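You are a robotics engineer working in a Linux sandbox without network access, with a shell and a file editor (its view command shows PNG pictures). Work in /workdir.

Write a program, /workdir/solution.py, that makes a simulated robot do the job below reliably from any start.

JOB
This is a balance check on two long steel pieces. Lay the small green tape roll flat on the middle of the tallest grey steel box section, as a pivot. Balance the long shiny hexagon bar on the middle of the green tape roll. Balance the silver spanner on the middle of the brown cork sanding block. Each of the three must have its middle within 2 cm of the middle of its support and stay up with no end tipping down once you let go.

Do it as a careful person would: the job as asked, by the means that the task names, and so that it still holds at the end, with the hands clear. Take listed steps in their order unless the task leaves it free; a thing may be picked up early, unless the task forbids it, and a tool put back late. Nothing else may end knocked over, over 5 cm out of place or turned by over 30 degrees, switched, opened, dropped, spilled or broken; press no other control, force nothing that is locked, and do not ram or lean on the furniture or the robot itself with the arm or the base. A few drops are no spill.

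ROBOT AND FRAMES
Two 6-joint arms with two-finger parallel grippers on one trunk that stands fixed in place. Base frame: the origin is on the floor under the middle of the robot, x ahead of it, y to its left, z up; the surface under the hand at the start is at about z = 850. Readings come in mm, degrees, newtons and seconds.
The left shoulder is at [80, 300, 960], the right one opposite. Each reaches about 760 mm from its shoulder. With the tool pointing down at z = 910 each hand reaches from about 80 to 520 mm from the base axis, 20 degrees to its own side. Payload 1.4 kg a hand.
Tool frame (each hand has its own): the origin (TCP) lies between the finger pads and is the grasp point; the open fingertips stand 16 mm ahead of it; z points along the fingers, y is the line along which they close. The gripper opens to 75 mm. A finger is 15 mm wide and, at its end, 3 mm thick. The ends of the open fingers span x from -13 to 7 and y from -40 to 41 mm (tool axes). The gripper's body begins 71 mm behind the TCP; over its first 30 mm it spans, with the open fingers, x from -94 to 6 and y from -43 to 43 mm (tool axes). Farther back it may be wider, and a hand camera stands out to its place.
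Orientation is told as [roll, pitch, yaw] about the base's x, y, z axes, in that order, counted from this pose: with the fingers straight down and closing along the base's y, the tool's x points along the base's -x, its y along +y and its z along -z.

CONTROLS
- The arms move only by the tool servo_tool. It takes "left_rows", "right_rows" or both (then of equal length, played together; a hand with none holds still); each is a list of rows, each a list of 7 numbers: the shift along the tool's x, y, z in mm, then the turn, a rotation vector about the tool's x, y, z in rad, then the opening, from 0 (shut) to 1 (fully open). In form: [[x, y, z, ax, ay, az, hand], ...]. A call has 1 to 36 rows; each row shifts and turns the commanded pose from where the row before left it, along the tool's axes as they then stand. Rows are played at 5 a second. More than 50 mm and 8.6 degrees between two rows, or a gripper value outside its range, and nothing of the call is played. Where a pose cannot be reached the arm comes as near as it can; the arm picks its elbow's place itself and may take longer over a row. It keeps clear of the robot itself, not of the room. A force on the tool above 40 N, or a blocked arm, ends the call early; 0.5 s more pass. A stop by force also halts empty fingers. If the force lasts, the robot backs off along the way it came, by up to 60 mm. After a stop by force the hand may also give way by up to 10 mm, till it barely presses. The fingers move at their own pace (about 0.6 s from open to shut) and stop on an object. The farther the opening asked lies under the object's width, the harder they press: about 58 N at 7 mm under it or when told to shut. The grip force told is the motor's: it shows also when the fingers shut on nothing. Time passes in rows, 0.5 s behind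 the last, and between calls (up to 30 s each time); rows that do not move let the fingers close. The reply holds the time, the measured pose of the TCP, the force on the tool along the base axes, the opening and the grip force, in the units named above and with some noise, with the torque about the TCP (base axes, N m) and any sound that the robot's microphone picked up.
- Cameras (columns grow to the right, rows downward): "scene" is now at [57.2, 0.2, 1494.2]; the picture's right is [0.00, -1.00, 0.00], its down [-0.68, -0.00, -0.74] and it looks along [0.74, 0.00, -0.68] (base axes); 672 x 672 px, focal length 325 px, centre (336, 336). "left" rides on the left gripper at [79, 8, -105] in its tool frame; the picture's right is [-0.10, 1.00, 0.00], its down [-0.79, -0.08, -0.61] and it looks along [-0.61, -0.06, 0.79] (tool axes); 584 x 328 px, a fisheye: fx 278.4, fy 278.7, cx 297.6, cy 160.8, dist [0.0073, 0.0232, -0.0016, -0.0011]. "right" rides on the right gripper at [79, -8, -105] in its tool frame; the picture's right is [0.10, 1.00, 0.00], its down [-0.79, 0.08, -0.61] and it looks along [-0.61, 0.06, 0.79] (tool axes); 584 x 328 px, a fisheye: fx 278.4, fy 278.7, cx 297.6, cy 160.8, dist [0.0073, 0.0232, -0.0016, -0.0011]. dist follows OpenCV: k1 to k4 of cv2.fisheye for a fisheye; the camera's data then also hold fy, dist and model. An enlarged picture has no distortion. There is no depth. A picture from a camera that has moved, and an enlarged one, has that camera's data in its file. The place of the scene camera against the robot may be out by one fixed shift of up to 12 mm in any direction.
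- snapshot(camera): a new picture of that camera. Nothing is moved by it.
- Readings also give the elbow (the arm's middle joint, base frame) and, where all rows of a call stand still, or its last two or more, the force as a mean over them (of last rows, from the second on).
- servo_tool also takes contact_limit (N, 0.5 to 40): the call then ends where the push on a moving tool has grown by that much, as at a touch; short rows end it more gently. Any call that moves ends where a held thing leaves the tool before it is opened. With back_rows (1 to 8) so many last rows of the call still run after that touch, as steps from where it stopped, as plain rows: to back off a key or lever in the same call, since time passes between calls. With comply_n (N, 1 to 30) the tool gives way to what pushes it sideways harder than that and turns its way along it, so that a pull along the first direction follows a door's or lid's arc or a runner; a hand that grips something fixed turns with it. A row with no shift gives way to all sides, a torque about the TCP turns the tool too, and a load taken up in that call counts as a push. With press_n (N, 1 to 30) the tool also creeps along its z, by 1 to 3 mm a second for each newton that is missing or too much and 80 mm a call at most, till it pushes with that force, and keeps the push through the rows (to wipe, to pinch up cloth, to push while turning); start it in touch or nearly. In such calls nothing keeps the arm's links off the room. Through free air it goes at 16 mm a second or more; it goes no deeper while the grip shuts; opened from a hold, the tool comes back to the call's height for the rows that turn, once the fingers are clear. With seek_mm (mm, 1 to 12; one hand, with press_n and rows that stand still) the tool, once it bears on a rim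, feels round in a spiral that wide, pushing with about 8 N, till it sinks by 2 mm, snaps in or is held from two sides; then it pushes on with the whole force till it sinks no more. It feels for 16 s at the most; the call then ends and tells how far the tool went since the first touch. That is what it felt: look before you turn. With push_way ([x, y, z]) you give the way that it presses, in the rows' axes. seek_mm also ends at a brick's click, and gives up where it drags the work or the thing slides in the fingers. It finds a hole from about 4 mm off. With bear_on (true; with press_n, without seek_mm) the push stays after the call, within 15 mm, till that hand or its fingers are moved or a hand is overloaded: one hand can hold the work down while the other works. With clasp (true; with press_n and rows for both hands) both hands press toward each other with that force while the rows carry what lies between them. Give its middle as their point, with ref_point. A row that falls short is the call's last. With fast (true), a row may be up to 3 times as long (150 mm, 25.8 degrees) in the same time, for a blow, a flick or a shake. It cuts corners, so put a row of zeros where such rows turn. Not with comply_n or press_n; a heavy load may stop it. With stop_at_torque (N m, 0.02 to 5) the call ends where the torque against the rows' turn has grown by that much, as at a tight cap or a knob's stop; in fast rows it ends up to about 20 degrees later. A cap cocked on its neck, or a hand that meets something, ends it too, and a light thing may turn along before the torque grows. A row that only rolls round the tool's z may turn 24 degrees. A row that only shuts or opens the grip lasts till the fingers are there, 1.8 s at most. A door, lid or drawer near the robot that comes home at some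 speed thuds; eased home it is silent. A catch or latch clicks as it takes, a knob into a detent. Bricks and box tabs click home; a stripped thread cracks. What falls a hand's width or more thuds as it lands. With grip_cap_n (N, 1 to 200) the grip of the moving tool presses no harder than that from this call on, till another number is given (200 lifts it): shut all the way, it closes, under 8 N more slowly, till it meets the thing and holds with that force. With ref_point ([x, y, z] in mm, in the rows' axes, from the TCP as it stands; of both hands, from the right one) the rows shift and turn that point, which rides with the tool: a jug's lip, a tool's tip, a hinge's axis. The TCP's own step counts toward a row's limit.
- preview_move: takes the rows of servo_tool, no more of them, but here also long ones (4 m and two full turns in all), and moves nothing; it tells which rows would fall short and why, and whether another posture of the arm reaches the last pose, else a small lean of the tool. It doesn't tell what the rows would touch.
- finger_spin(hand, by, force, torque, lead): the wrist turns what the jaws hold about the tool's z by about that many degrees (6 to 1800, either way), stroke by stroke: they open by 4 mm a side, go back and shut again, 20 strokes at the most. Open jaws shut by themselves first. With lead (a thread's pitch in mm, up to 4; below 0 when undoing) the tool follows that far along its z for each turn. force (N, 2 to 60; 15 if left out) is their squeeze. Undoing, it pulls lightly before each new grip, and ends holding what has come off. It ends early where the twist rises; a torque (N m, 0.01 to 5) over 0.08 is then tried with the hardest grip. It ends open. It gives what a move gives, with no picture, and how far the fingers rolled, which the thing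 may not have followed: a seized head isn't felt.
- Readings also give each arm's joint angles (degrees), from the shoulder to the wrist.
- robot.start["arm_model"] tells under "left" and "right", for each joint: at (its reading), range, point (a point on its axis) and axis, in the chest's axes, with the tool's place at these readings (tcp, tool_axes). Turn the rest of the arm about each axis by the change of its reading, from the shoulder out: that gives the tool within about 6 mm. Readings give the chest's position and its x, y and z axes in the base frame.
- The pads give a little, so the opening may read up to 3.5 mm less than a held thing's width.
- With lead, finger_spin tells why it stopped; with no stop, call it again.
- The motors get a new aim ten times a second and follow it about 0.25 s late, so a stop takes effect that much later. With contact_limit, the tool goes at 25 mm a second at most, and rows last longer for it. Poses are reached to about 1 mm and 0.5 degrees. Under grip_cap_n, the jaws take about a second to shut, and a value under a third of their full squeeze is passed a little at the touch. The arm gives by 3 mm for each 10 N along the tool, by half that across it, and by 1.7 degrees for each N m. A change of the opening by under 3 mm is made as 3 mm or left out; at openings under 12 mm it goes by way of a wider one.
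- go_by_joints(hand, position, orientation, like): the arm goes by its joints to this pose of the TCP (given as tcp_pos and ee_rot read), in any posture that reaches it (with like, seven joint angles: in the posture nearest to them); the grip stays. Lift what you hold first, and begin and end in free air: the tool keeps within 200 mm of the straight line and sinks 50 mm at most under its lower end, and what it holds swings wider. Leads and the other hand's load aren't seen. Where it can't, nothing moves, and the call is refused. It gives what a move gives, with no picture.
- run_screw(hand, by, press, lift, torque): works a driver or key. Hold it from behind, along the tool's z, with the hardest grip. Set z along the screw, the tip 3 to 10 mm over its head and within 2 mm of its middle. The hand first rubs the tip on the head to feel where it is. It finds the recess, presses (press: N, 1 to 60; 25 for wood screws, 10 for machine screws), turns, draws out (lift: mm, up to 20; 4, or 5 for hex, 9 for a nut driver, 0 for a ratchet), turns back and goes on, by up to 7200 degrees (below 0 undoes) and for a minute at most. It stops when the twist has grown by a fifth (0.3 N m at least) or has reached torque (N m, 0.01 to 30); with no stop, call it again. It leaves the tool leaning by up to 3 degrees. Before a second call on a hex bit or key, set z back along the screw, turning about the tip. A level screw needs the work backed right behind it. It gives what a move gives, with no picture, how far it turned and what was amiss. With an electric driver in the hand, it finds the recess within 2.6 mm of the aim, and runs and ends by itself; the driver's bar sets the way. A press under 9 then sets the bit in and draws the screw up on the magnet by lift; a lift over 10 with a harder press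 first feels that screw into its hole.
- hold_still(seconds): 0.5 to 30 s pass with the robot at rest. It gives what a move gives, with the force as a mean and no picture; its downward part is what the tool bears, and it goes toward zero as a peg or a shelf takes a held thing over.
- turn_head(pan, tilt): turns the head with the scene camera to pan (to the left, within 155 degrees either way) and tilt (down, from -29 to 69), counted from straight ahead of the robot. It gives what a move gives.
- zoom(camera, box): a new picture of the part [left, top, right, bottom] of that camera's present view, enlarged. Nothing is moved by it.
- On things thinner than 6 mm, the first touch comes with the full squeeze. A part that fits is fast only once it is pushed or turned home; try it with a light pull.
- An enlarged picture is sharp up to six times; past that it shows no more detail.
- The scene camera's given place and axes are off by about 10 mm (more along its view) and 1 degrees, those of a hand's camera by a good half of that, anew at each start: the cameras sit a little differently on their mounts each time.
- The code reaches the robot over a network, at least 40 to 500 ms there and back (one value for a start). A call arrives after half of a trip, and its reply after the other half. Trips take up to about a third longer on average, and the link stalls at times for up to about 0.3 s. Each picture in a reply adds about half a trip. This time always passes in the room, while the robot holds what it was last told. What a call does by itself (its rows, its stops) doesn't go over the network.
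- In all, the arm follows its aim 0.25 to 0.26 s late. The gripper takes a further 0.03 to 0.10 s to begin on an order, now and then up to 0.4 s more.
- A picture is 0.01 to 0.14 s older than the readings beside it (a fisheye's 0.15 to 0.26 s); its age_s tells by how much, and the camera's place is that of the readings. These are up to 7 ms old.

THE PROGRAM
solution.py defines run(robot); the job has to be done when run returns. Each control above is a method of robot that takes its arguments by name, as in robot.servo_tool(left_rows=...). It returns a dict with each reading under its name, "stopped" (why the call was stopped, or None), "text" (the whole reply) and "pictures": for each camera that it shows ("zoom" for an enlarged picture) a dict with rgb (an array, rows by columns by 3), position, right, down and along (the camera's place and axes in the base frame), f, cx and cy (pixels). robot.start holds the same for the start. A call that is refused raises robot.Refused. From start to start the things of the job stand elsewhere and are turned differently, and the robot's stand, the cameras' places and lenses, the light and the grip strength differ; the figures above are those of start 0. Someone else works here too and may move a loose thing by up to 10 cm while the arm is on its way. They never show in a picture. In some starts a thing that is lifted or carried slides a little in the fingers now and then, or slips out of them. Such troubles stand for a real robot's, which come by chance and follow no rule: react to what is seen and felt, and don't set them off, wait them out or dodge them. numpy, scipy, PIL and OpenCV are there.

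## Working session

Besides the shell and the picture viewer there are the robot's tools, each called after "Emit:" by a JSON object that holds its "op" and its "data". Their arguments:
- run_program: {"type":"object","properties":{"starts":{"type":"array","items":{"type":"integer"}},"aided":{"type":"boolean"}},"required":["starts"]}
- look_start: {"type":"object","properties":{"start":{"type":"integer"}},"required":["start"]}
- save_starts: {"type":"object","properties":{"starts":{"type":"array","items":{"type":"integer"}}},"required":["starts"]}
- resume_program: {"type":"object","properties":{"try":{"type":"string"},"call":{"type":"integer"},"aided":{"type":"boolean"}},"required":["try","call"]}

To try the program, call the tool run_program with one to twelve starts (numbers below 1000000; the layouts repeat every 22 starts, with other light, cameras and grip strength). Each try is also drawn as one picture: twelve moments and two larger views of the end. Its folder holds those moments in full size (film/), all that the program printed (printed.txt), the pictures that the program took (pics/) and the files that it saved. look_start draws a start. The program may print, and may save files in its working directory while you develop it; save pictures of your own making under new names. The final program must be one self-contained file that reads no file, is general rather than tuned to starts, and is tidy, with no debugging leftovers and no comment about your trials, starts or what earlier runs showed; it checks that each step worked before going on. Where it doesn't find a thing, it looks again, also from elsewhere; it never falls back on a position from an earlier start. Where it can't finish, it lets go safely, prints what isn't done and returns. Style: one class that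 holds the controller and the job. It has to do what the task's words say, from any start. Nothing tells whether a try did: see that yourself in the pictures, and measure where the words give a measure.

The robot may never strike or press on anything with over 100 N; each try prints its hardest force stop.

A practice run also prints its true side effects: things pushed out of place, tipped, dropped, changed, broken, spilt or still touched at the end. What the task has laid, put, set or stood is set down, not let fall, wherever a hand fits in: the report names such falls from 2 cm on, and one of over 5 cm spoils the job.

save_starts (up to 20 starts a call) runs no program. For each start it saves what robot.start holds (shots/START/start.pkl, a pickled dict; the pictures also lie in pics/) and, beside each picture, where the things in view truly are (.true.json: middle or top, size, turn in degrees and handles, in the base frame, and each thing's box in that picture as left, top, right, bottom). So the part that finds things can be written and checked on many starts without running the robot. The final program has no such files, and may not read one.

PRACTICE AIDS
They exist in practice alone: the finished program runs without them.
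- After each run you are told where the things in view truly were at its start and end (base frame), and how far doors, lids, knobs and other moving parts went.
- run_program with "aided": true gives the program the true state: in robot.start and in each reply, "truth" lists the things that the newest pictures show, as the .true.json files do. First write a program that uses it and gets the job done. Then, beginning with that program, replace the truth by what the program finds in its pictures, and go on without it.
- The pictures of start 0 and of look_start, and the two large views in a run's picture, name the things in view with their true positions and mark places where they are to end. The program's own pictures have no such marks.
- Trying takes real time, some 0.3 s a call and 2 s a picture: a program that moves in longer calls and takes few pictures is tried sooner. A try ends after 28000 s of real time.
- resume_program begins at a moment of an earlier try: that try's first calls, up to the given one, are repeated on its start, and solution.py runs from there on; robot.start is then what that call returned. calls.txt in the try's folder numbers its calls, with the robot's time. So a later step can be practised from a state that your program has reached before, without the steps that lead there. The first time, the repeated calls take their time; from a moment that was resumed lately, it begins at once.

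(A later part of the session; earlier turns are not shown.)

```bash
cd /workdir && sed -n 420,860p main.py
```

```text
def refine(name, start, views, stiffness=0.0):
    """The nearby place that agrees best with the views, and its agreement; stiffness holds it near the start."""
    spins = [0] if name == TAPE else np.array([-100, 0, 100]) / SIZE[name][0]
    offsets, place = lattice(range(-6, 7) if name == BAR else range(-2, 3), range(-2, 3), [0], spins), start
    for step in (3, 1.5, 0.7):
        places = np.c_[put(step * offsets[:, :3], place), place[3] + step * offsets[:, 3]]
        scores = agreement(name, places, views)
        best = np.argmax(scores - stiffness * ((places - start)[:, :2] ** 2).sum(1))
        place = places[best]
    return place, scores[best]


def candidates(name, views, middle, reach):
    """Level places within reach of a point where a thing's upper outline fits the views, best first."""
    model = EDGES[name]
    top = model[:, 2].max() if name in (TAPE, BOX, CORK) else 0
    model = model[(np.abs(model[:, 2] - top) < 8) & (np.abs(model[:, 5]) < 0.6)]
    outline = model[:, :3] + np.outer(model[:, 12], [0, 1, 0])
    margin, (rows, columns) = int(np.linalg.norm(outline, axis=1).max() / 2) + 2, reach
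    corner = np.subtract(middle[:2], reach)
    picture, _ = from_above(views, middle[2] + top, corner - 2 * margin, [2 * (side + 2 * margin) for side in reach])
    real, imaginary = cv2.split(cv2.resize(edge_field(picture), None, fx=0.5, fy=0.5, interpolation=cv2.INTER_AREA))
    best, best_yaw = np.full(reach, -np.inf, np.float32), np.zeros(reach)
    for yaw in YAWS[name]:
        cells = np.rint(put(outline, [0, 0, 0, yaw]) / 2).astype(int) + margin
        ways = -model[:, 13] * (put(model[:, 3:6], [0, 0, 0, yaw]) @ [1j, 1, 0]) ** 2
        score = np.zeros(reach, np.float32)
        for (i, j, _), way in zip(cells, ways):
            cv2.scaleAdd(real[i:i + rows, j:j + columns], way.real, score, score)
            cv2.scaleAdd(imaginary[i:i + rows, j:j + columns], way.imag, score, score)
        best_yaw[score > best] = yaw
        best = np.maximum(best, score)
    peaks = np.argwhere(best == cv2.dilate(best, np.ones((7, 7), np.uint8)))
    peaks = peaks[np.argsort(-best[tuple(peaks.T)])]
    return np.c_[corner + 2 * peaks + 0.5, np.full(len(peaks), middle[2]), best_yaw[tuple(peaks.T)]]


def off_colour(name, place, views):
    """How far a thing's upper face at this place is too dark or not green enough, next to the table."""
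    length, width, height = SIZE[name]
    across = width * (np.linspace(-0.4, 0.4, 5) if name in (BOX, CORK) else np.array([-0.125, 0.125]))
    face = lattice(length * np.linspace(-0.4, 0.4, 12), across, [0])
    face = put((26 * heading(np.arange(0, 360, 15)) if name == TAPE else face) + [0, 0, height / 2], place)
    found = []
    for view in views:
        pixels = project(view, face)[None]
        usual = np.median(tints(view.rgb[::9, ::9]), axis=(0, 1))
        found.extend(tints(sample(view.rgb, pixels)[sample(view.open, pixels) > 0.9]) - usual)
    return np.maximum(LEAST_TINT[name] - np.median(found, 0)[::2], 0) @ [0.5, 2] if found else 0.3


# ---------------------------------------------------------------- controller and job

class BalanceCheck:
    """Calibrates cameras and arms on the table's pattern, then carries out and checks each step."""

    def __init__(self, robot):
        self.robot = robot
        self.state = robot.start
        self.arms = {hand: arm_geometry(robot.start, hand) for hand in SIDE}
        self.errors = np.zeros(len(ERROR_SPREAD))
        self.gap = dict.fromkeys(SIDE, FULL_GAP)
        self.places = {}
        self.unseen = list(SIZE)
        self.doubts = {name: [] for name in SIZE}
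        self.tries = Counter()
        self.clutter = np.empty((0, 3))
        self.load = None
        self.head_view = None

    # ------------------------------------------------------------ where the arms are

    def arm_basis(self, hand, point):
        """How the errors of an arm shift and turn a point that rides on its hand."""
        arm, slot = self.arms[hand], SLOT[hand]
        basis = np.zeros((6, len(self.errors)))
        rotation, shift = np.eye(3), np.zeros(3)
        for column, joint in enumerate(JOINTS, slot + 6):
            axis, pivot = rotation @ arm.axes[joint], rotation @ arm.points[joint] + shift
            basis[:, column] = np.r_[np.cross(axis, point - pivot), axis]
            swing = turn(axis * np.radians(self.state[hand + "_joint angles"][joint] - arm.at[joint]))
            rotation, shift = swing @ rotation, swing @ (shift - pivot) + pivot
        basis[:, slot + 12:slot + 18] = np.eye(6)
        basis[:3, slot + 15:slot + 18] = np.cross(np.eye(3), point - arm.base).T
        return basis

    def tool(self, hand):
        """True position and axes of a tool, and the axes that its readings tell."""
        position = np.array(self.state[hand + "_tcp_pos"], float)
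        told = Rotation.from_euler("xyz", self.state[hand + "_ee_rot"], degrees=True).as_matrix() @ TOOL_DOWN
        twist = self.arm_basis(hand, position) @ self.errors
        return position + twist[:3], turn(twist[3:]) @ told, told

    def pose(self, hand):
        position, axes, _ = self.tool(hand)
        return np.r_[position, np.degrees([np.arctan2(-axes[0, 1], axes[1, 1]), np.arctan2(-axes[2, 0], -axes[2, 2])])]

    def polar(self, hand, pose):
        offset = pose[..., :2] - self.arms[hand].base[:2]
        bearing = np.degrees(np.arctan2(offset[..., 1], offset[..., 0]))
        return np.concatenate([np.stack([bearing, np.linalg.norm(offset, axis=-1)], -1), pose[..., 2:]], -1)

    def cartesian(self, hand, polar):
        flat = self.arms[hand].base[:2] + polar[..., 1:2] * heading(polar[..., 0])[..., :2]
        return np.concatenate([flat, polar[..., 2:]], -1)

    def own_side(self, hand, polar):
        """A pose given in polar form for the left arm, mirrored for the right one."""
        return self.cartesian(hand, np.array(polar, float) * [SIDE[hand], 1, 1, SIDE[hand], 1])

    def reach_margin(self, hand, poses):
        """How far poses are from the end of the arm's reach (mm) or of a joint's range (degrees)."""
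        arm, axes = self.arms[hand], tool_axes(poses)
        upper, fore, last = arm.lengths
        wrist = poses[..., :3] + axes @ arm.wrist - arm.base - self.errors[SLOT[hand] + 12:SLOT[hand] + 15]
        radius = np.hypot(wrist[..., 0], wrist[..., 1])
        outward = wrist * [1, 1, 0] / radius[..., None]
        pitch = np.arctan2((axes[..., 2] * outward).sum(-1), axes[..., 2, 2]) % (2 * np.pi)
        across = np.sin(pitch)[..., None] * [0, 0, 1] - np.cos(pitch)[..., None] * outward
        roll = np.arccos(np.clip(-(axes[..., 0] * across).sum(-1), -1, 1))
        ahead, above = radius - arm.offset - last * np.sin(pitch), wrist[..., 2] - last * np.cos(pitch)
        span = np.hypot(ahead, above)
        elbow = np.arccos(np.clip((span ** 2 - upper ** 2 - fore ** 2) / (2 * upper * fore), -1, 1))
        shoulder = np.arctan2(ahead, above) - np.arctan2(fore * np.sin(elbow), upper + fore * np.cos(elbow))
        return np.minimum.reduce([upper + fore - span, arm.limit[3] - 25 - arm.bend - np.degrees(elbow),
                                  arm.limit[4] - np.abs(np.degrees(pitch - shoulder - elbow) - arm.bend),
                                  arm.limit[6] - 10 - np.degrees(roll)])

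    # ------------------------------------------------------------ moving

    def path(self, hand, start, goal, count):
        """Poses from start to goal on an arc about the arm's base."""
        return self.cartesian(hand, np.linspace(self.polar(hand, start), self.polar(hand, goal), count + 1))

    def play(self, hand, rows, **options):
        """Play rows with the present opening; a force stop or a lost load is a setback."""
        rows = [[*map(float, row), self.gap[hand] / FULL_GAP] for row in rows]
        self.state = self.robot.servo_tool(**{hand + "_rows": rows}, **options)
        if self.load and self.load.hand == hand and not self.holds(hand, self.load.name):
            name, self.load = self.load.name, None
            raise RuntimeError(f"the {name} left the fingers")
        if self.state["stopped"]:
            raise RuntimeError(f"the {hand} arm was stopped: {self.state['stopped']}")

    def holds(self, hand, name):
        least, most = GRIP[name].width
        return least < self.state[hand + "_opening"] < most

    def move(self, hand, goal, step=35):
        """One move by the difference between the tool's pose and the goal."""
        start, (_, axes, told) = self.pose(hand), self.tool(hand)
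        lean = Rotation.from_matrix(tool_axes(start).T @ axes).as_rotvec()
        length = np.linalg.norm(np.diff(self.path(hand, start, goal, 8)[:, :3], axis=0), axis=1).sum()
        angle = np.linalg.norm(goal[3:] - start[3:]) + np.degrees(np.linalg.norm(lean))
        rows = max(length / min(step, 16), angle / 4) if self.load else length / step
        count = int(max(min(rows, 35), angle / 7.5)) + 1
        poses = self.path(hand, start, goal, count)
        frames = tool_axes(poses) @ turn(np.linspace(lean, 0, count + 1)) @ axes.T @ told
        shifts = np.einsum("nij,ni->nj", frames[:-1], np.diff(poses[:, :3], axis=0))
        turns = Rotation.from_matrix(frames[:-1].transpose(0, 2, 1) @ frames[1:]).as_rotvec()
        self.play(hand, np.c_[shifts, turns])

    def settle(self, hand, goal, tolerance, step=35):
        """Move to a pose and repeat the remainder, as joint friction leaves the tool short of it."""
        for _ in range(2 if tolerance > 10 else 7):
            self.move(hand, goal, step)
            miss = self.pose(hand) - goal
            if np.linalg.norm(miss[:3]) < tolerance and np.abs(miss[3:]).max() < tolerance / 2:
                return
        if np.linalg.norm(miss[:3]) > tolerance + 12:
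            raise RuntimeError(f"the {hand} arm does not reach its pose")

    def lower(self, hand, goal, beyond):
        """Sink in small steps until the tool is stopped (True) or is so far beyond the goal (False)."""
        lag, last = 0.0, self.pose(hand)
        for _ in range(30):
            height = last[2] - goal[2]
            if height < 0.7 - beyond:
                return False
            drop = min(np.clip(height / 2, 2.5, 8), height + beyond + 0.5)
            steer = 0.7 if height > 4 and lag < 3 else 0.0
            self.move(hand, last + steer * (goal - last) * (1 - UP) - drop * UP, step=4)
            now = self.pose(hand)
            lag = lag + drop if last[2] - now[2] < 0.25 * drop else 0.0
            last = now
            if lag > (7 if height < 5 else 18) or self.state[hand + "_contact_force"][2] > 8:
                return True
        return True

    def set_gap(self, hand, gap, **options):
        self.gap[hand] = gap
        self.play(hand, np.zeros((4, 6)), **options)

    # ------------------------------------------------------------ planning

    def obstacles(self, *ignored):
        """Clutter and known things, without the ignored ones and those on which they lie."""
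        tops = [self.places[name] for name in ignored if name in self.places]
        things = [put(body_points(name), place) for name, place in self.places.items()
                  if not any(top[2] >= place[2] and over(top, name, place, 8) for top in tops)]
        return cKDTree(np.concatenate([self.clutter, *things]))

    def strain(self, hand, poses, spheres, obstacles, room):
        """Cost of poses: it grows near the end of the reach and with less than so much room."""
        centres = poses[..., None, :3] + spheres[:, :3] @ np.swapaxes(tool_axes(poses), -1, -2)
        clear = (obstacles.query(centres, distance_upper_bound=50 + room)[0] - spheres[:, 3]).min(-1)
        reach = self.reach_margin(hand, poses)
        return ((np.maximum(room - clear, 0) / 8) ** 2 + (np.maximum(15 - reach, 0) / 8) ** 2
                + BLOCKED * (clear < 0) + BLOCKED * (reach < 2) + 5 * np.maximum(-reach, 0))

    def best_route(self, hand, routes):
        """Of routes, each a cost and a list of corners, the corners of the one with the least strain."""
        start, spheres = self.pose(hand), hand_spheres(max(self.gap[hand], self.state[hand + "_opening"]))
        if self.load:
            spheres = np.r_[spheres, load_spheres(self.load.name, self.load.hold, self.load.tilt)]
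        obstacles = self.obstacles()

        def total(route):
            cost, corners = route
            legs = np.array([self.path(hand, a, b, 16)[1:] for a, b in zip([start, *corners], corners)])
            strain = self.strain(hand, legs, spheres, obstacles, 35)
            return cost + strain.mean() + strain.max() / 2

        return min(routes, key=total)[1]

    def travel(self, hand, goal, tolerance):
        """Go to a pose on the lowest way that leaves room around the hand and its load."""
        start, routes = self.pose(hand), []
        for rise, pulls in product((0, 35, 70, 105), product((0, 60, 130), repeat=2)):
            height = max(start[2], goal[2]) + rise
            corners = [self.cartesian(hand, self.polar(hand, end) * (1 - UP) + [0, -pull, height, 0, 0])
                       for end, pull in zip((start, goal), pulls)]
            routes.append((rise / 100 + sum(pulls) / 300, [*corners, goal]))
        for corner in self.best_route(hand, routes)[:-1]:
            if min(np.abs(corner - end).max() for end in (self.pose(hand), goal)) > 8:
                self.settle(hand, corner, 12)
        self.settle(hand, goal, tolerance)

    def lift(self, hand):
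        """Raise the load; where something hangs over it, draw it out low first."""
        low = self.pose(hand) + 16 * UP
        routes = [(0, [low + 20 * UP])]
        for way, length in product((180, 90, -90), (60, 110)):
            aside = low + np.r_[length * heading(low[3] + way), 0, 0]
            routes.append((6 + length / 100, [low, aside, aside + 25 * UP]))
        for corner in self.best_route(hand, routes):
            self.settle(hand, corner, 7, step=10)

    def park(self, hand):
        """Draw the empty fingers out upward and fold the arm to its side, out of the head's sight."""
        goal = self.own_side(hand, PARKED)
        if self.gap[hand] == 0:
            self.set_gap(hand, min(FULL_GAP, max(40, self.state[hand + "_opening"] + 15)))
        if np.abs(self.pose(hand) - goal).max() > 40:
            if self.pose(hand)[2] < goal[2]:
                self.settle(hand, self.pose(hand) + 40 * UP, 12, step=8)
            self.travel(hand, goal, 20)

    def station_cost(self, grip, places, tilt, obstacles, loaded):
        """Cost of coming to each of these places, empty or loaded, with the yaw as the tool's azimuth.

        A spot of the table on which a load is to be left also needs room overhead.
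        """
        work, spheres = holding_pose(places, tilt, grip.hold), hand_spheres(grip.gap)
        poses = [work, work + 35 * UP, backed(work, *(NEAR_LOOK if loaded else FAR_LOOK))]
        if loaded:
            spheres = np.r_[spheres, load_spheres(grip.name, grip.hold, grip.tilt)]
        if loaded and places[0, 2] < TABLE + 20:
            poses += [work + 60 * UP, work + 85 * UP]
        askew = work[:, 3] - self.polar(grip.hand, work)[:, 0]
        return self.strain(grip.hand, np.stack(poses), spheres, obstacles, 25).max(0) + (askew / 40) ** 2

    def grips(self, name):
        """All ways to hold a thing squarely, with what each costs."""
        for hand, tilt, shift in product(SIDE, range(15, 46, 3), GRIP[name].shifts):
            if tilt <= 39 or name == TAPE or shift > 20:
                yield make_grip(name, hand, tilt, shift), ((tilt - 20) / 12) ** 2 + (shift / 12) ** 2

    def best_station(self, grip, places, obstacles):
        """The cheapest of these places on which to leave a load: its cost, the place and the tool's tilt there."""
        options = []
        for extra in (0, 5):
            cost = self.station_cost(grip, places, grip.tilt + extra, obstacles, True)
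            options.append((cost.min() + (extra / 2.5) ** 2, places[cost.argmin()], grip.tilt + extra))
        return min(options, key=lambda option: option[0])

    def best_take(self, square, obstacles):
        """The cheapest way to take a thing with a grip, or askew where that is cramped: cost, grip and azimuth."""
        name, takes, options = square.name, self.takes(square.name), []
        for skew in (0,) if name == TAPE else SKEWS:
            grip = make_grip(name, square.hand, square.tilt, square.shift, skew)
            places = squared(takes, grip)
            cost = self.station_cost(grip, places, grip.tilt, obstacles, False)
            if skew:
                room = obstacles.query(put(body_points(name), places))[0].min(-1)
                cost += 15 + (skew / 8) ** 2 + BLOCKED * (room < 8)
            options.append((cost.min(), grip, takes[cost.argmin(), 3]))
            if cost.min() < 15:
                break
        return min(options, key=lambda option: option[0])

    def takes(self, name):
        """A thing's place with each azimuth from which it can be taken."""
        x, y, z, yaw = self.places[name]
        azimuths = np.arange(-110, 111, 5) if name == TAPE else (yaw + np.array([0, 180]) + 180) % 360 - 180
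        return lattice([x], [y], [z], azimuths)

    def seats(self, name):
        """A thing's place on the middle of its support, at each azimuth."""
        x, y, z, _ = self.places[SUPPORT[name]]
        return lattice([x], [y], [z + (SIZE[SUPPORT[name]][2] + SIZE[name][2]) / 2], np.arange(-110, 111, 5))

    def table_spots(self, name):
        """Places on the table, amid the things that are known to stand on it."""
        known = np.array(list(self.places.values()))
        low, high = known[:, :2].min(0), known[:, :2].max(0)
        return lattice(np.arange(low[0] + 10, high[0] + 56, 45), np.arange(low[1] - 45, high[1] + 46, 45),
                       [TABLE + SIZE[name][2] / 2], np.arange(-60, 61, 20))

    def plan(self, name, seated):
        """A grip and its azimuth, and a spot of the table if the thing is not to go straight to its seat."""
        around, beside = self.obstacles(name), self.obstacles(name, SUPPORT[name])
        options = []
        for grip, cost in self.grips(name):
            seat_cost = self.best_station(grip, self.seats(name), beside)[0] if seated else 0
            take_cost, grip, azimuth = self.best_take(grip, around)
            options.append(Record(grip=grip, azimuth=azimuth, first=cost + take_cost, second=cost + seat_cost,
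                                  direct=cost + take_cost + seat_cost))
        best = min(options, key=lambda option: option.direct)
        if seated and best.direct < 40:
            return best.grip, best.azimuth, None
        spots, around = self.table_spots(name), self.obstacles()
        options = [option for option in options if option.grip.tilt % 2]
        costs = np.array([self.station_cost(option.grip, spots, option.grip.tilt, around, True) for option in options])
        first = costs + [[option.first] for option in options]
        total = first.min(0) + (costs + [[option.second] for option in options]).min(0)
        if seated and best.direct < min(total.min() + 30, BLOCKED):
            return best.grip, best.azimuth, None
        if total.min() > BLOCKED:
            raise RuntimeError(f"no way was found to move the {name}")
        best = options[first[:, total.argmin()].argmin()]
        return best.grip, best.azimuth, spots[total.argmin()]

    # ------------------------------------------------------------ pictures and calibration

    def view(self, picture, owner):
        """A picture with its camera's data; the owner is a hand or the head's pan."""
        eye, axes = np.array(picture["position"], float), np.array([picture[k] for k in ("right", "down", "along")])
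        rgb = np.ascontiguousarray(picture["rgb"], np.uint8)
        basis = self.arm_basis(owner, eye) if owner in SIDE else np.zeros((6, len(self.errors)))
        for slot in {SLOT[owner], SLOT[owner if owner in SIDE else 0]}:
            basis[:, slot:slot + 6] = np.kron(np.eye(2), axes.T)
        view = Record(rgb=rgb, edges=edge_field(rgb), open=np.ones(rgb.shape[:2], np.float32), eye=eye, axes=axes,
                      basis=basis, dist=picture.get("dist"), centre=np.array([picture["cx"], picture["cy"]]),
                      focal=np.array([picture["f"], picture.get("fy", picture["f"])]))
        return corrected(view, self.errors)

    def hand_view(self, hand):
        """A picture from a hand at rest, without the parts that the gripper and its load cover."""
        self.state = self.robot.hold_still(seconds=0.5)
        view = self.view(self.robot.snapshot(camera=hand)["pictures"][hand], hand)
        position, axes, _ = self.tool(hand)
        bodies = hand_bodies(self.state[hand + "_opening"])
        if self.load:
            points = body_points(self.load.name) * ([1, 0.7, 1] if self.load.name == SPANNER else 1)
            bodies.append(self.load.hold + points @ tool_axes(np.array([0, 0, 0, 0, self.load.tilt])))
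        return masked(view, [position + body @ axes.T for body in bodies])

    def turn_head(self, pan):
        self.state = self.robot.turn_head(pan=pan, tilt=HEAD_TILT)
        self.state = self.robot.hold_still(seconds=0.5)
        self.head_view = self.view(self.robot.snapshot(camera="scene")["pictures"]["scene"], pan)

    def zoom(self, point, span, pan=0):
        """An enlarged picture from the head, about so wide around a point."""
        view = self.head_view
        size = view.rgb.shape[0]
        half = min(view.focal[0] * span / 2 / ((point - view.eye) @ view.axes[2]), size / 2)
        middle = np.clip(project(view, np.asarray(point, float)), half, size - half)
        box = [int(value) for value in (*(middle - half), *(middle + half))]
        return self.view(self.robot.zoom(camera="scene", box=box)["pictures"]["zoom"], pan)

    def table_views(self, pan=0):
        middles = (-430, 470, 20) if pan == 0 else (np.sign(pan) * 450, -np.sign(pan) * 70)
        return [self.zoom([560, y, TABLE], 640 if pan == 0 else 720, pan) for y in middles]

    def calibrate(self, higher):
        """Find the errors of cameras and arms from the table's pattern, and map what stands on the table."""
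        self.errors, groups = np.zeros_like(self.errors), []
        for hand in SIDE:
            self.settle(hand, self.pose(hand) * (1 - UP) + (TABLE + 100) * UP, 12)
            self.settle(hand, self.pose(hand) * [1, 1, 1, 1, 0] + [0, 0, 50, 0, 15], 12)
            self.settle(hand, self.own_side(hand, PARKED), 20)
        for hand in SIDE:
            for polar in CALIBRATION_POSES:
                self.settle(hand, self.own_side(hand, polar) + higher * UP, 25, step=45)
                groups.append([self.hand_view(hand)])
            self.settle(hand, self.own_side(hand, PARKED), 20)
        for pan in HEAD_PANS:
            self.turn_head(pan)
            groups.append(self.table_views(pan))
        held = self.fit_errors(groups[-1], groups[:-1])
        *turned, front = ([corrected(view, self.errors) for view in views] for views in groups[-3:])
        points = standing_points(front, turned)
        self.clutter = np.r_[points, points[points[:, 2] > TABLE + 100] + [0, 0, 100]]
        return all((views >= 8).sum() >= 4 for views in np.reshape(held[:-2], (2, -1)))

    def fit_errors(self, front, groups):
        """Fit the errors, coarsely and then finely; returns how many matches hold in each group of views."""
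        for reach, step, scales in ((48, 24, (24, 12, 6, 3)), (10, 14, (4, 2))):
            picture, seen = from_above([corrected(view, self.errors) for view in front])
            pattern, links = texture(picture), []
            for views in groups:
                picture, part = from_above([corrected(view, self.errors) for view in views])
                eye = views[0].eye
                rows, columns = np.ogrid[:MAP_SHAPE[0], :MAP_SHAPE[1]]
                steep = np.hypot(rows + MAP_CORNER[0] - eye[0], columns + MAP_CORNER[1] - eye[1]) < 2 * (eye[2] - TABLE)
                pairs = match_patches(texture(picture), pattern, part & seen & steep, reach, step)
                links.append([(view, (points - origin) @ rotation)
                              for view, points in zip((views[0], front[0]), pairs.transpose(1, 0, 2))
                              for origin, rotation in [twist_at(view, self.errors)]])
            self.errors, held = solve_errors(links, self.errors, scales)
        return held

    # ------------------------------------------------------------ looking for things

    def judge(self, name, place, views):
        """The best score of a thing near a place, and that place.

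        What other things hide does not count. What its own supports hide counts against the place,
        as a thing on top of them would show along the same lines of sight.
        """
        eye, supports = views[0].eye, (SUPPORT.get(name), SUPPORT.get(SUPPORT.get(name)))
        ignored, blank = [], []
        for other, at in self.places.items():
            if other != name and at[2] > place[2] and np.linalg.norm(at[:3] - eye) < np.linalg.norm(place[:3] - eye):
                (blank if other in supports else ignored).append(put(body_points(other), at))
        views = [masked(view, ignored, blank) for view in views]
        place, _ = refine(name, place, views)
        return agreement(name, place[None], views, share=0.55)[0] - off_colour(name, place, views), place
```

```bash
cd /workdir && sed -n 860,1400p main.py; cat hooks.py
```

```text
        return agreement(name, place[None], views, share=0.55)[0] - off_colour(name, place, views), place

    def find(self, name, views, moved=False):
        """Search the views for a thing on the table or on its support, and note where it is.

        Its last known place is favoured, unless it is thought to have been moved: then it is sought near there.
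        """
        support = SUPPORT.get(name)
        places = candidates(name, views, (550, 0, TABLE + SIZE[name][2] / 2), (240, 700))
        places = places[np.min([self.polar(hand, places)[:, 1] for hand in SIDE], 0) < 730]
        if support in self.places:
            base = self.places[support]
            upper = candidates(name, views, self.seats(name)[0], (80, 80))
            places = np.r_[upper[over(upper, support, base, 8)][:2], places[~over(places, support, base, 0)]]
        if moved:
            places = places[np.linalg.norm((places - self.places[name])[:, :2], axis=1) < 150]
        found = [self.judge(name, place, views) for place in places[:20]]
        if name in self.places:
            score, place = self.judge(name, self.places[name], views)
            found.append((score if moved else score + FOUND - CONFIRMED, place))
        score, place = max(found, key=lambda guess: guess[0], default=(0, None))
        if score > FOUND:
            self.places[name] = place
        return score > FOUND

    def viewpoints(self):
        """Views of the table: from the head twice, then from several poses of each hand."""
        yield self.table_views()
        yield self.table_views()
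        for hand in SIDE:
            for polar in SEARCH_POSES:
                self.travel(hand, self.own_side(hand, polar), 20)
                yield [self.hand_view(hand)]
            self.park(hand)

    def survey(self):
        """Find every thing anew, with the hands clear before and after."""
        for hand in SIDE:
            self.park(hand)
        self.unseen = list(SIZE)
        for views in self.viewpoints():
            self.unseen = [name for name in self.unseen if not self.find(name, views)]
            if not self.unseen:
                break
        for hand in SIDE:
            self.park(hand)

    def sighting(self, name, expected, views):
        """The exact place of a thing that the views show where it is expected, else None.

        A doubt that comes up again at the same place, after the thing was looked for anew, is put down to poor sight.
        """
        place, score = refine(name, expected, views, stiffness=0.002)
        slid = place + np.outer(np.r_[-110:-15:2, 16:111:2], np.r_[heading(place[3]), 0])
        if score > max(CONFIRMED, agreement(name, slid, views).max() - 0.08):
            return place
        if any(np.linalg.norm((doubt - expected)[:3]) < 8 for doubt in self.doubts[name]):
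            return expected
        self.doubts[name].append(expected)
        return None

    def confirm(self, hand, name):
        """Whether a hand's camera sees a thing where it is expected; its place is then made more exact."""
        expected = self.places[name]
        place = self.sighting(name, expected, [self.hand_view(hand)])
        if place is not None:
            ahead, shift = np.r_[heading(self.pose(hand)[3]), 0], place - expected
            self.places[name] = expected + 0.8 * shift - 0.45 * (shift @ ahead) * ahead
        return place is not None

    def confirm_seat(self, at):
        """Before letting go: whether the support is still under the load, which is to lie at this place."""
        hand, name, support = self.load.hand, self.load.name, SUPPORT[self.load.name]
        near, (position, axes, _) = self.hand_view(hand), self.tool(hand)
        bodies = hand_bodies(self.state[hand + "_opening"]) + wrist_bodies()
        far = masked(self.zoom(at[:3], 480), [position + body @ axes.T for body in bodies])
        if self.sighting(support, self.places[support], [near, masked(far, [put(body_points(name), at)])]) is None:
            return False
        if name != TAPE and self.sighting(name, at, [far]) is None:
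            self.draw_up()
            raise RuntimeError(f"the {name} is not held at its middle")
        return True

    def follow(self, hand, support):
        """Back off with the load and look again for a support that is not where it was."""
        start = self.pose(hand)
        for aside in (0, 70, -70):
            self.travel(hand, backed(start, 70, 45, aside), 15)
            for views in (self.table_views(), [self.hand_view(hand)]):
                if all(self.find(name, views, moved=True) for name in (SUPPORT.get(support), support) if name):
                    return support not in SUPPORT or self.miss(support) < ACCEPTED
        return False

    # ------------------------------------------------------------ taking and leaving

    def take(self, grip, azimuth):
        """Pick a thing up, checking its place with the hand's camera on the way in."""
        hand, name = grip.hand, grip.name
        offset = azimuth - self.places[name][3]

        def place():
            return squared(self.places[name] + [0, 0, 0, offset], grip)

        def work():
            return holding_pose(place(), grip.tilt, grip.hold)

        self.gap[hand] = grip.gap
        for go, station, tolerance in ((self.travel, FAR_LOOK, 15), (self.settle, NEAR_LOOK, 8)):
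            go(hand, backed(work(), *station), tolerance)
            if not self.confirm(hand, name):
                raise RuntimeError(f"the {name} is no longer where it was")
        self.settle(hand, backed(work(), *HOVER), 3, step=10)
        self.lower(hand, work(), 0 if GRIP[name].tips else 6)
        if self.pose(hand)[2] > work()[2] + 7:
            raise RuntimeError(f"the fingers did not get down beside the {name}")
        self.set_gap(hand, 0, grip_cap_n=grip.force)
        if not self.holds(hand, name):
            raise RuntimeError(f"the fingers did not close on the {name}")
        position, axes, _ = self.tool(hand)
        x, y, z, azimuth = place()
        self.load = Record(hand=hand, name=name, tilt=grip.tilt, gap=GRIP[name].gap, offset=offset,
                           hold=([x, y, z] - position) @ axes * [1, 0, 1],
                           origin=np.array([x, y, TABLE + SIZE[name][2] / 2, azimuth]))
        del self.places[name]
        self.lift(hand)

    def seat(self):
        """Set the held thing down on the middle of its support."""
        load, hand, support = self.load, self.load.hand, SUPPORT[self.load.name]
        for _ in range(4):
            cost, place, tilt = self.best_station(load, self.seats(load.name), self.obstacles(support))
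            if cost > BLOCKED:
                break
            self.travel(hand, backed(holding_pose(place, tilt, load.hold), *NEAR_LOOK), 8)
            if self.confirm(hand, support):
                at = self.set_down(np.r_[self.seats(load.name)[0, :3], place[3]], tilt)
                if at is not None and self.confirm_seat(at):
                    return self.release(at)
                self.draw_up()
            if not self.follow(hand, support):
                break
        raise RuntimeError(f"the {load.name} cannot be brought to the {support}")

    def set_aside(self, spot):
        """Set the held thing down on the table: on this spot if it is free, or else on the freest one."""
        load, hand = self.load, self.load.hand
        for spots in (spot[None], self.table_spots(load.name)):
            cost, place, tilt = self.best_station(load, spots, self.obstacles())
            if cost < BLOCKED:
                break
        self.travel(hand, holding_pose(place, tilt, load.hold) + 35 * UP, 8)
        at = self.set_down(place, tilt)
        if at is None:
            self.clutter = np.r_[self.clutter, put(body_points(load.name), place)]
            self.draw_up()
            raise RuntimeError(f"the {load.name} did not come to rest on the table")
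        self.release(at)

    def set_down(self, place, tilt):
        """Lower the load onto a place; returns where it rests, or None if it is not borne at that height."""
        load, hand = self.load, self.load.hand
        work = backed(holding_pose(place, tilt, load.hold), CREEP, 0)
        self.settle(hand, backed(work, *HOVER), 3, step=10)
        if not self.lower(hand, work, 10) or self.pose(hand)[2] > work[2] + 16:
            return None
        return self.held_at() * [1, 1, 0, 1] + place * [0, 0, 1, 0]

    def held_at(self):
        """The place of the load."""
        position, axes, _ = self.tool(self.load.hand)
        return np.r_[position + axes @ self.load.hold, self.pose(self.load.hand)[3] - self.load.offset]

    def draw_up(self):
        """Raise the load again from where it was to be left."""
        self.settle(self.load.hand, self.pose(self.load.hand) + 45 * UP, 12, step=8)

    def release(self, at):
        """Ease off and open the fingers bit by bit, so that the thing settles between them at this place."""
        hand, name, widest = self.load.hand, self.load.name, self.load.gap
        self.move(hand, self.pose(hand) + 4 * UP)
        self.load, width = None, self.state[hand + "_opening"]
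        for extra in (1, 4.5, 8):
            self.set_gap(hand, min(width + extra, widest))
        self.move(hand, self.pose(hand) + 8 * UP, step=4)
        self.set_gap(hand, widest)
        self.places[name] = at

    # ------------------------------------------------------------ the job

    def miss(self, name):
        """How far a thing's middle is from its seat on its support."""
        if name in self.unseen or SUPPORT[name] in self.unseen:
            return np.inf
        return np.linalg.norm((self.places[name] - self.seats(name)[0])[:3])

    def next_move(self):
        """The thing to move next and whether it goes to its seat; None if nothing more can be done."""
        for name, support in SUPPORT.items():
            covered = name == TAPE and self.miss(BAR) < SIZE[TAPE][0] / 2
            limit = ACCEPTED if covered or self.tries[name] > 2 else CENTRED
            ready = support not in SUPPORT or self.miss(support) < ACCEPTED
            if ready and limit < self.miss(name) < np.inf and self.tries[name] < TRIES:
                return (BAR, False) if covered else (name, True)
        return None

    def transfer(self, name, seated):
        """Bring a thing to its seat, or to a spot of the table from which it goes on later."""
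        self.tries[name] += 1
        grip, azimuth, spot = self.plan(name, seated)
        self.take(grip, azimuth)
        if spot is None:
            self.seat()
        else:
            self.set_aside(spot)

    def prepare(self):
        """Calibrate, find the things, and keep as clutter only what is none of them."""
        for higher in (0, 15, 30):
            if self.calibrate(higher):
                break
        else:
            raise RuntimeError("the cameras could not be matched with the table")
        self.survey()
        for name, place in self.places.items():
            self.clutter = self.clutter[cKDTree(put(body_points(name), place)).query(self.clutter)[0] > 25]

    def work(self):
        """Move things until a look at the table shows nothing more to do."""
        self.prepare()
        for turn_number in range(3 * TRIES):
            try:
                if self.load:
                    self.set_aside(self.load.origin)
                if turn_number:
                    self.survey()
                move = self.next_move()
                if move is None:
                    return
                self.unseen.append(move[0])
                self.transfer(*move)
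            except (RuntimeError, self.robot.Refused) as setback:
                print(f"Setback: {setback}.")

    def let_go(self):
        """Put down whatever is still held, right where it is, and clear the hands."""
        if self.load:
            pose = self.pose(self.load.hand)
            self.lower(self.load.hand, pose * (1 - UP) + TABLE * UP, 0)
            self.release(self.held_at())
        for hand in SIDE:
            self.park(hand)

    def run(self):
        for part in (self.work, self.let_go):
            try:
                part()
            except (RuntimeError, self.robot.Refused) as trouble:
                print(f"Stopped: {trouble}.")
        for name, support in SUPPORT.items():
            if self.miss(name) < ACCEPTED:
                print(f"The {name} lies on the {support}, {self.miss(name):.0f} mm from its middle.")
            else:
                print(f"Not done: the {name} was not seen to lie on the middle of the {support}.")


def run(robot):
    BalanceCheck(robot).run()

import pickle, time, traceback, builtins, io
NAMES={TAPE:'insulating tape',BOX:'tall box section',BAR:'hexagon bar',SPANNER:'spanner',CORK:'sanding block'}
BUF=io.StringIO(); OUT=[]
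def print(*a,**k):
    builtins.print(*a,**k,file=BUF)
    if str(a[0]).startswith(('Setback','Stopped','Not done','Trace')): OUT.append(str(a[0])[:70])
class Spy:
    def __init__(s,robot):
        s.r=robot; s.log=[('start',{},robot.start)]; s.start=robot.start; s.Refused=robot.Refused; s.tag=''; s.T={}; s.note(robot.start)
    def note(s,rep):
        for t in rep.get('truth') or []: s.T[t['name']]=t
    def __getattr__(s,n):
        def call(**k):
            rep=getattr(s.r,n)(**k); s.note(rep); s.log.append((n,dict(k,tag=s.tag),{a:b for a,b in rep.items() if a!='pictures'})); return rep
        return call
def gauge(picture):
    g=blur(cv2.cvtColor(picture,cv2.COLOR_RGB2GRAY).astype(np.float32),1); T=np.ones((41,41),np.float32); cv2.circle(T,(20,20),14,0,-1)
    r=cv2.matchTemplate(g,T,cv2.TM_CCOEFF_NORMED); pk=np.argwhere((r==cv2.dilate(r,np.ones((31,31))))&(r>0.75))+20+MAP_CORNER
    pk=pk[(pk[:,0]<960)&(pk[:,0]>560)]; tr=np.round(pk/50)*50
    return cv2.estimateAffinePartial2D(tr.astype(np.float32),pk.astype(np.float32),ransacReprojThreshold=2)[0]
_refine=refine; LAST=[]
def refine(*a,**k):
    r=_refine(*a,**k); LAST.append(r); return r
def slim(v): return {k:(x.astype(bool) if k=='open' else x) for k,x in vars(v).items() if k!='edges'}
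class Logged(BalanceCheck):
    M=None
    def true(s,n):
        t=s.robot.T.get(NAMES[n])
        if t is None or s.M is None: return np.full(4,np.nan)
        c=t['centre']; return np.r_[s.M@[c[0],c[1],1],c[2]+(0.5 if n in(TAPE,SPANNER) else 0),t['yaw']+np.degrees(np.arctan2(s.M[1,0],s.M[0,0]))]
    def keep(s,kind,name,views,hand=None):
        s.shots.append(dict(kind=kind,name=name,views=[slim(v) for v in views],hand=hand,load=s.load and vars(s.load),tool=hand and s.tool(hand),true={n:s.true(n) for n in NAMES},places=dict(s.places),call=len(s.robot.log)-1,opening=hand and s.state[hand+'_opening']))
    def hand_view(s,hand):
        s.last_view=super().hand_view(hand); return s.last_view
    def fit_errors(s,front,groups):
        pickle.dump(([slim(v) for v in front],[[slim(v) for v in g] for g in groups]),open('cal.pkl','wb'))
        r=super().fit_errors(front,groups); np.save('err.npy',s.errors); print('held',r)
        try: s.M=gauge(from_above([corrected(v,s.errors) for v in front])[0])
        except Exception: pass
        return r
    def find(s,name,views,**k):
        if not s.shots or s.shots[-1]['views'][0]['rgb'] is not views[0].rgb: s.keep('scene',None,views)
        LAST.clear(); r=super().find(name,views,**k); p=s.places.get(name)
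        sc=[x[1] for x in LAST if x[0] is p]; e=(p-s.true(name))[:3] if p is not None else None
        print(f'  find {name[:4]} {r} {sc[0] if sc else max([x[1] for x in LAST]):.2f} err',None if e is None else np.round(e).tolist())
        if not r or np.linalg.norm(e)>8: OUT.append(f'find {name[:4]} {r} {None if e is None else np.round(e).tolist()}')
        return r
    def confirm(s,hand,name):
        old=s.places[name]; r=super().confirm(hand,name); s.keep('hand',name,[s.last_view],hand); s.shots[-1]['places'][name]=old; p,a,_=s.tool(hand)
        print(f'   confirm {name[:4]} {r} {LAST[-1][1]:.2f} shift',np.round(s.places[name]-old,1)[:2],'err',np.round(s.places[name]-s.true(name),1)[:2],'call',len(s.robot.log)-1)
        if s.load:
            t=s.robot.T.get(NAMES[s.load.name]); d=(s.true(s.load.name)[:3]-p)-a@s.load.hold; az=s.pose(hand)[3]
            print('   inhand',s.load.name[:4],np.round([d@heading(az),d@heading(az+90),d[2]],1),t and t['tilt'],s.state[hand+'_opening'])
        return r
    def confirm_seat(s,at):
        LAST.clear(); n=s.load.name
        try:
            r=super().confirm_seat(at)
            if not r: OUT.append(f'seat alarm {n[:4]}')
            return r
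        finally: print('   seat check',n[:4],[round(float(x[1]),2) for x in LAST],'load err',np.round(at-s.true(n),1)[:2],'sup err',np.round(s.places[SUPPORT[n]]-s.true(SUPPORT[n]),1)[:2])
    def plan(s,name,seated):
        r=super().plan(name,seated); g=r[0]; print(name,g.hand,'tilt',g.tilt,'shift',g.shift,'az',round(r[1]),'spot',r[2],'call',len(s.robot.log)-1); return r
    def lower(s,hand,goal,beyond):
        s.robot.tag='lower'; n=len(s.robot.log); r=super().lower(hand,goal,beyond); s.robot.tag=''
        print('   lower',r,np.round(s.pose(hand)-goal,1),'n',len(s.robot.log)-n,'Fz',[x[2][hand+'_contact_force'][2] for x in s.robot.log[-4:] if hand+'_contact_force' in x[2]]); return r
def run(robot):
    spy=Spy(robot); job=Logged(spy); job.shots=[]; t0=time.process_time()
    try: job.run()
    except Exception: print(traceback.format_exc())
    finally:
        spy.log[0]=('start',{},{a:b for a,b in robot.start.items() if a!='pictures'})
        pickle.dump(spy.log,open('log.pkl','wb')); pickle.dump(job.shots,open('shots.pkl','wb')); np.save('clutter.npy',job.clutter)
        print('cpu',time.process_time()-t0); open('out.txt','w').write(BUF.getvalue()); builtins.print(OUT[:14],len(OUT),[round(float(job.miss(n)),1) for n in SUPPORT])
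```

```bash
cd /workdir && cp main.py old/main_021.py && cat main.py hooks.py > solution.py && python -c "import ast;ast.parse(open('solution.py').read())" && ls; ls runs | tail -30
```

```text
dev.py
dev_132.py
dev_aside.py
dev_b.py
dev_cal.py
dev_cal2.py
dev_cal3.py
dev_cal4.py
dev_cal5.py
dev_cal6.py
dev_cloud.py
dev_col.py
dev_false.py
dev_find.py
dev_fric.py
dev_g.py
dev_hand.py
dev_hand2.py
dev_last.py
dev_list.py
dev_log.py
dev_mc.py
dev_mc2.py
dev_moves.py
dev_reach.py
dev_rel.py
dev_rest.py
dev_see.py
dev_slid.py
dev_slips.py
dev_t.py
dev_tip.py
dev_tq.py
explore_base.py
f1.txt
f2.txt
hooks.py
hooks_aid.py
hooks_cal.py
job_part.py
kin.py
m0.txt
main.py
mc0.pkl
mc1.pkl
old
pics
runs
scen_a.py
scen_b.py
scen_data.py
see.py
shots
solution.py
start0
view
016_start230
016_start232
016_start236
017_start240
017_start241
017_start243
017_start245
017_start248
017_start250
018_start241
018_start245
018_start250
018_start252
018_start256
018_start258
019_start206
019_start212
019_start215
019_start255
020_start308
020_start309
020_start310
020_start311
020_start312
020_start313
020_start314
020_start315
020_start316
020_start317
020_start318
```

Emit:
{"op": "run_program", "data": {"starts": [309,308], "aided": true}}

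```text
start 309: the program ran to its end; ended at 335 s after 216 calls; force stops 0; side effects: none; picture: runs/021_start309/film.png
truly, at the start (base frame, mm): insulating tape middle [395.0, -173.0, 859.0], turned -174.0 degrees; tall box section middle [521.0, -269.0, 890.0], turned -11.0 degrees; spanner middle [542.0, 83.0, 854.0], turned 0.0 degrees; sanding block middle [510.0, 207.0, 865.0], turned 63.0 degrees; hexagon bar middle [587.0, -89.0, 858.0], turned 0.0 degrees; black tube clamp pad middle [746.0, 250.0, 951.0], slid to 0.0 (shut -10.0, open 48.0); black tube clamp head middle [744.0, 250.0, 995.0], turned to 0.0 degrees (shut -170.0, open 170.0); square tube middle [700.0, -310.0, 870.0], turned -90.0 degrees; black tube clamp screw middle [739.0, 250.0, 1127.0], turned to 0.0 degrees (shut -900.0, open 4320.0)
truly, at the end (base frame, mm): insulating tape middle [524.0, -272.0, 939.0], turned -169.0 degrees; tall box section middle [521.0, -269.0, 890.0], turned -11.0 degrees; spanner middle [512.0, 204.0, 882.0], turned -9.0 degrees; sanding block middle [511.0, 208.0, 865.0], turned 62.0 degrees; hexagon bar middle [523.0, -267.0, 956.0], turned 5.0 degrees
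truly, parts that move: black tube clamp pad slides from -10 (shut) to 48 (open) mm: 0 at the start, 0 to 0 on the way, 0 at the end; black tube clamp head turns from -170 (shut) to 170 (open) degrees: 0 at the start, 0 to 0 on the way, 0 at the end; black tube clamp screw turns from -900 (shut) to 4320 (open) degrees: 0 at the start, 0 to 0 on the way, 0 at the end; black tube clamp arm slides from -106 (shut) to 64 (open) mm: 0 at the start, 0 to 0 on the way, 0 at the end; yellow arm clamp pad slides from -20 (shut) to 48 (open) mm: 0 at the start, 0 to 0 on the way, 0 at the end; yellow arm clamp screw turns from -1800 (shut) to 4320 (open) degrees: 0 at the start, 0 to 0 on the way, 0 at the end; yellow arm clamp arm slides from -88 (shut) to 64 (open) mm: -0 at the start, -0 to -0 on the way, -0 at the end; locking bolt head turns from 0 (shut) to 360 (open) degrees: 0 at the start, 0 to 0 on the way, 0 at the end
[] 0 [2.1, 5.3, 3.6]

start 308: the program ran to its end; ended at 411 s after 289 calls; force stops 0; side effects: none; picture: runs/021_start308/film.png
truly, at the start (base frame, mm): insulating tape middle [452.0, -259.0, 859.0], turned 129.0 degrees; tall box section middle [599.0, -287.0, 890.0], turned -47.0 degrees; spanner middle [609.0, 107.0, 854.0], turned 4.0 degrees; sanding block middle [559.0, 407.0, 865.0], turned -115.0 degrees; hexagon bar middle [572.0, 36.0, 858.0], turned 0.0 degrees; square tube middle [700.0, -460.0, 870.0], turned -90.0 degrees; yellow arm clamp pad middle [749.0, -300.0, 912.0], slid to 0.0 (shut -20.0, open 48.0); yellow arm clamp screw middle [743.0, -300.0, 1097.0], turned to 0.0 degrees (shut -1800.0, open 4320.0); black tube clamp pad middle [746.0, 100.0, 951.0], slid to 0.0 (shut -10.0, open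 48.0); scale stop middle [800.0, 400.0, 862.0], turned -90.0 degrees; black tube clamp head middle [744.0, 100.0, 995.0], turned to 0.0 degrees (shut -170.0, open 170.0); marker pen middle [740.0, 560.0, 859.0], turned -20.0 degrees; yellow arm clamp arm middle [824.0, -300.0, 969.0], slid to -0.0 (shut -88.0, open 64.0)
truly, at the end (base frame, mm): insulating tape middle [599.0, -286.0, 939.0], turned 124.0 degrees; tall box section middle [599.0, -287.0, 890.0], turned -47.0 degrees; spanner middle [559.0, 409.0, 882.0], turned 11.0 degrees; sanding block middle [559.0, 407.0, 865.0], turned -115.0 degrees; hexagon bar middle [595.0, -282.0, 956.0], turned -24.0 degrees
truly, parts that move: yellow arm clamp pad slides from -20 (shut) to 48 (open) mm: 0 at the start, 0 to 0 on the way, 0 at the end; yellow arm clamp screw turns from -1800 (shut) to 4320 (open) degrees: 0 at the start, 0 to 0 on the way, 0 at the end; black tube clamp pad slides from -10 (shut) to 48 (open) mm: 0 at the start, 0 to 0 on the way, 0 at the end; black tube clamp head turns from -170 (shut) to 170 (open) degrees: 0 at the start, 0 to 0 on the way, 0 at the end; yellow arm clamp arm slides from -88 (shut) to 64 (open) mm: -0 at the start, -0 to -0 on the way, -0 at the end; black tube clamp screw turns from -900 (shut) to 4320 (open) degrees: 0 at the start, 0 to 0 on the way, 0 at the end; black tube clamp arm slides from -106 (shut) to 64 (open) mm: 0 at the start, 0 to 0 on the way, 0 at the end; locking bolt head turns from 0 (shut) to 360 (open) degrees: 0 at the start, 0 to 0 on the way, 0 at the end
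['Setback: the hexagon bar is not held at its middle.', 'Setback: the hexagon bar is no longer where it was.', 'Setback: the right arm does not reach its pose.'] 3 [0.7, 6.9, 3.2]
```

```bash
cd /workdir && cat runs/021_start309/out.txt | grep -v "find" ; echo ------; cat runs/021_start308/out.txt | grep -v "  find"
```

```text
held [294, 369, 201, 298, 272, 134, 230, 310, 140, 223, 142, 256, 225, 107, 281, 217, 2430, 2458]
tape roll right tilt 21 shift 0 az 0 spot None call 75
   confirm tape True 0.92 shift [0.2 0. ] err [ 1.9 -1.6] call 79
   confirm tape True 0.90 shift [0.8 0. ] err [ 2.6 -1.6] call 82
   lower False [ 0.2  0.2  0.2 -0.1 -0. ] n 4 Fz [1.7, 2.3, 1.0, 0.8]
   confirm tall True 0.51 shift [ 0.2 -0.7] err [ 3.  -2.7] call 95
   inhand tape [-0.9  4.8  0.3] 0 61.0
   lower True [2.5 0.3 0.7 0.  0.4] n 5 Fz [0.5, 2.5, 4.4, 6.1]
   seat check tape [0.68] load err [ 1.6 -2.6] sup err [ 3.  -2.7]
hexagon bar right tilt 30 shift 0 az -1 spot None call 116
   confirm hexa True 0.80 shift [1.1 0.6] err [2.9 0.4] call 121
   confirm hexa True 0.82 shift [ 0.8 -1.9] err [ 3.6 -1.5] call 125
   lower False [ 0.5  0.4 -0.5  0.2 -0.2] n 3 Fz [-1.6, 2.6, 1.1, 1.6]
   confirm tape True 0.86 shift [ 0.6 -0.5] err [ 2.9 -2.2] call 138
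   inhand hexa [-2.4  4.8  1.9] 1 13.4
   lower True [ 2.2 -0.4 -1.6 -0.   0.1] n 8 Fz [-0.9, 1.6, 4.0, 4.9]
   seat check hexa [0.85, 0.65] load err [ 4.  -4.8] sup err [ 2.9 -2.2]
spanner left tilt 24 shift 0 az -2 spot None call 163
   confirm span True 0.77 shift [1.3 0.5] err [1.  0.7] call 168
   confirm span True 0.77 shift [0.8 0.5] err [1.8 1.3] call 172
   lower True [ 1.4 -0.9 -0.3 -0.2  0.1] n 8 Fz [2.0, 3.9, 6.5, 4.9]
   confirm cork True 0.86 shift [1.1 1.7] err [1.5 1.1] call 188
   inhand span [-0.9 -2.3 -0.6] 2 12.5
   lower True [ 2.8 -0.4 -0.8 -0.   0.6] n 9 Fz [2.2, 4.9, 6.3, 5.0]
   seat check span [0.62, 0.75] load err [1.4 2. ] sup err [1.5 1.1]
The tape roll lies on the tall box section, 2 mm from its middle.
The hexagon bar lies on the tape roll, 5 mm from its middle.
The spanner lies on the cork block, 4 mm from its middle.
cpu 54.253170194999996
------
held [245, 265, 158, 411, 295, 56, 306, 340, 112, 299, 190, 299, 252, 151, 255, 195, 2245, 2283]
tape roll right tilt 33 shift 0 az 5 spot None call 75
   confirm tape True 0.93 shift [ 0.3 -0.6] err [ 1.1 -0.7] call 80
   confirm tape True 0.91 shift [ 0.5 -0.1] err [ 1.7 -0.8] call 83
   lower False [ 1.3 -0.3 -0.4  0.1 -0.1] n 5 Fz [1.3, 0.3, 2.8, 2.8]
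   confirm tall True 0.75 shift [-0.2 -2.1] err [ 0.6 -2.2] call 97
   inhand tape [-0.3  2.8 -0.1] 0 61.0
   lower True [ 1.7 -0.2  1.   0.1  0.5] n 5 Fz [2.6, 3.4, 4.7, 2.6]
   seat check tape [0.65] load err [ 0.3 -3.4] sup err [ 0.6 -2.2]
hexagon bar right tilt 39 shift 24 az 0 spot None call 118
   confirm hexa True 0.76 shift [ 0.5 -1.2] err [1.8 0. ] call 123
   confirm hexa True 0.71 shift [ 0.6 -1.2] err [ 2.4 -1.2] call 127
   lower False [ 1.  -0.4 -1.9  0.2 -0.3] n 5 Fz [-0.1, 1.5, 1.6, 4.6]
   confirm tape True 0.67 shift [0.7 0.2] err [ 1.9 -1. ] call 142
   inhand hexa [-1.9 -0.9  1.3] 0 13.1
   lower True [ 5.5 -0.2 -0.5  0.2  0.6] n 5 Fz [-4.8, -0.2, -0.9, -2.2]
   seat check hexa [0.5, -0.0] load err [ 6.8 -1.1] sup err [ 1.9 -1. ]
Setback: the hexagon bar is not held at its middle.
   lower True [ 2.6  2.7 12.7 -0.2  1.3] n 4 Fz [-2.3, -0.1, -5.0, -2.2]
hexagon bar right tilt 39 shift 24 az 0 spot None call 176
   confirm hexa True 0.72 shift [ 0.5 -1.2] err [ 1.2 -0. ] call 181
   confirm hexa False 0.00 shift [0. 0.] err [ 6.2 85.1] call 185
Setback: the hexagon bar is no longer where it was.
hexagon bar right tilt 36 shift 0 az 14 spot None call 192
   confirm hexa True 0.71 shift [ 0.9 -1.6] err [ 1.7 -1.4] call 197
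   confirm hexa True 0.61 shift [ 0.9 -0.4] err [ 2.6 -1.8] call 201
   lower False [-0.7 -0.3  0.2  0.1 -0.5] n 3 Fz [-0.6, 1.2, 1.2, 0.8]
   confirm tape True 0.78 shift [0.6 1.2] err [1.7 0.3] call 215
   inhand hexa [-1.1  0.  -0.2] 30 14.9
   lower True [2.1 0.1 0.8 0.1 0.5] n 5 Fz [1.8, 1.5, 3.4, 2.9]
   seat check hexa [0.67, 0.18] load err [ 1.2 -2.7] sup err [1.7 0.3]
Setback: the right arm does not reach its pose.
spanner left tilt 33 shift 0 az 4 spot None call 239
   confirm span True 0.74 shift [1.2 1.3] err [1.3 1.9] call 244
   confirm span True 0.72 shift [0.8 0.6] err [2.1 2.5] call 248
   lower True [ 0.7  0.3  3.2 -0.   0.4] n 6 Fz [2.7, 4.2, 5.6, 6.4]
   confirm cork True 0.74 shift [0.8 1.4] err [1.2 2.6] call 262
   inhand span [-2.6 -1.9  1.1] 1 12.4
   lower True [ 3.7  1.4 -2.   0.3  1.2] n 9 Fz [2.0, 0.6, 2.7, 1.5]
   seat check span [0.6, 0.74] load err [3.2 0.8] sup err [1.2 2.6]
The tape roll lies on the tall box section, 1 mm from its middle.
The hexagon bar lies on the tape roll, 7 mm from its middle.
The spanner lies on the cork block, 3 mm from its middle.
cpu 72.670377736
```

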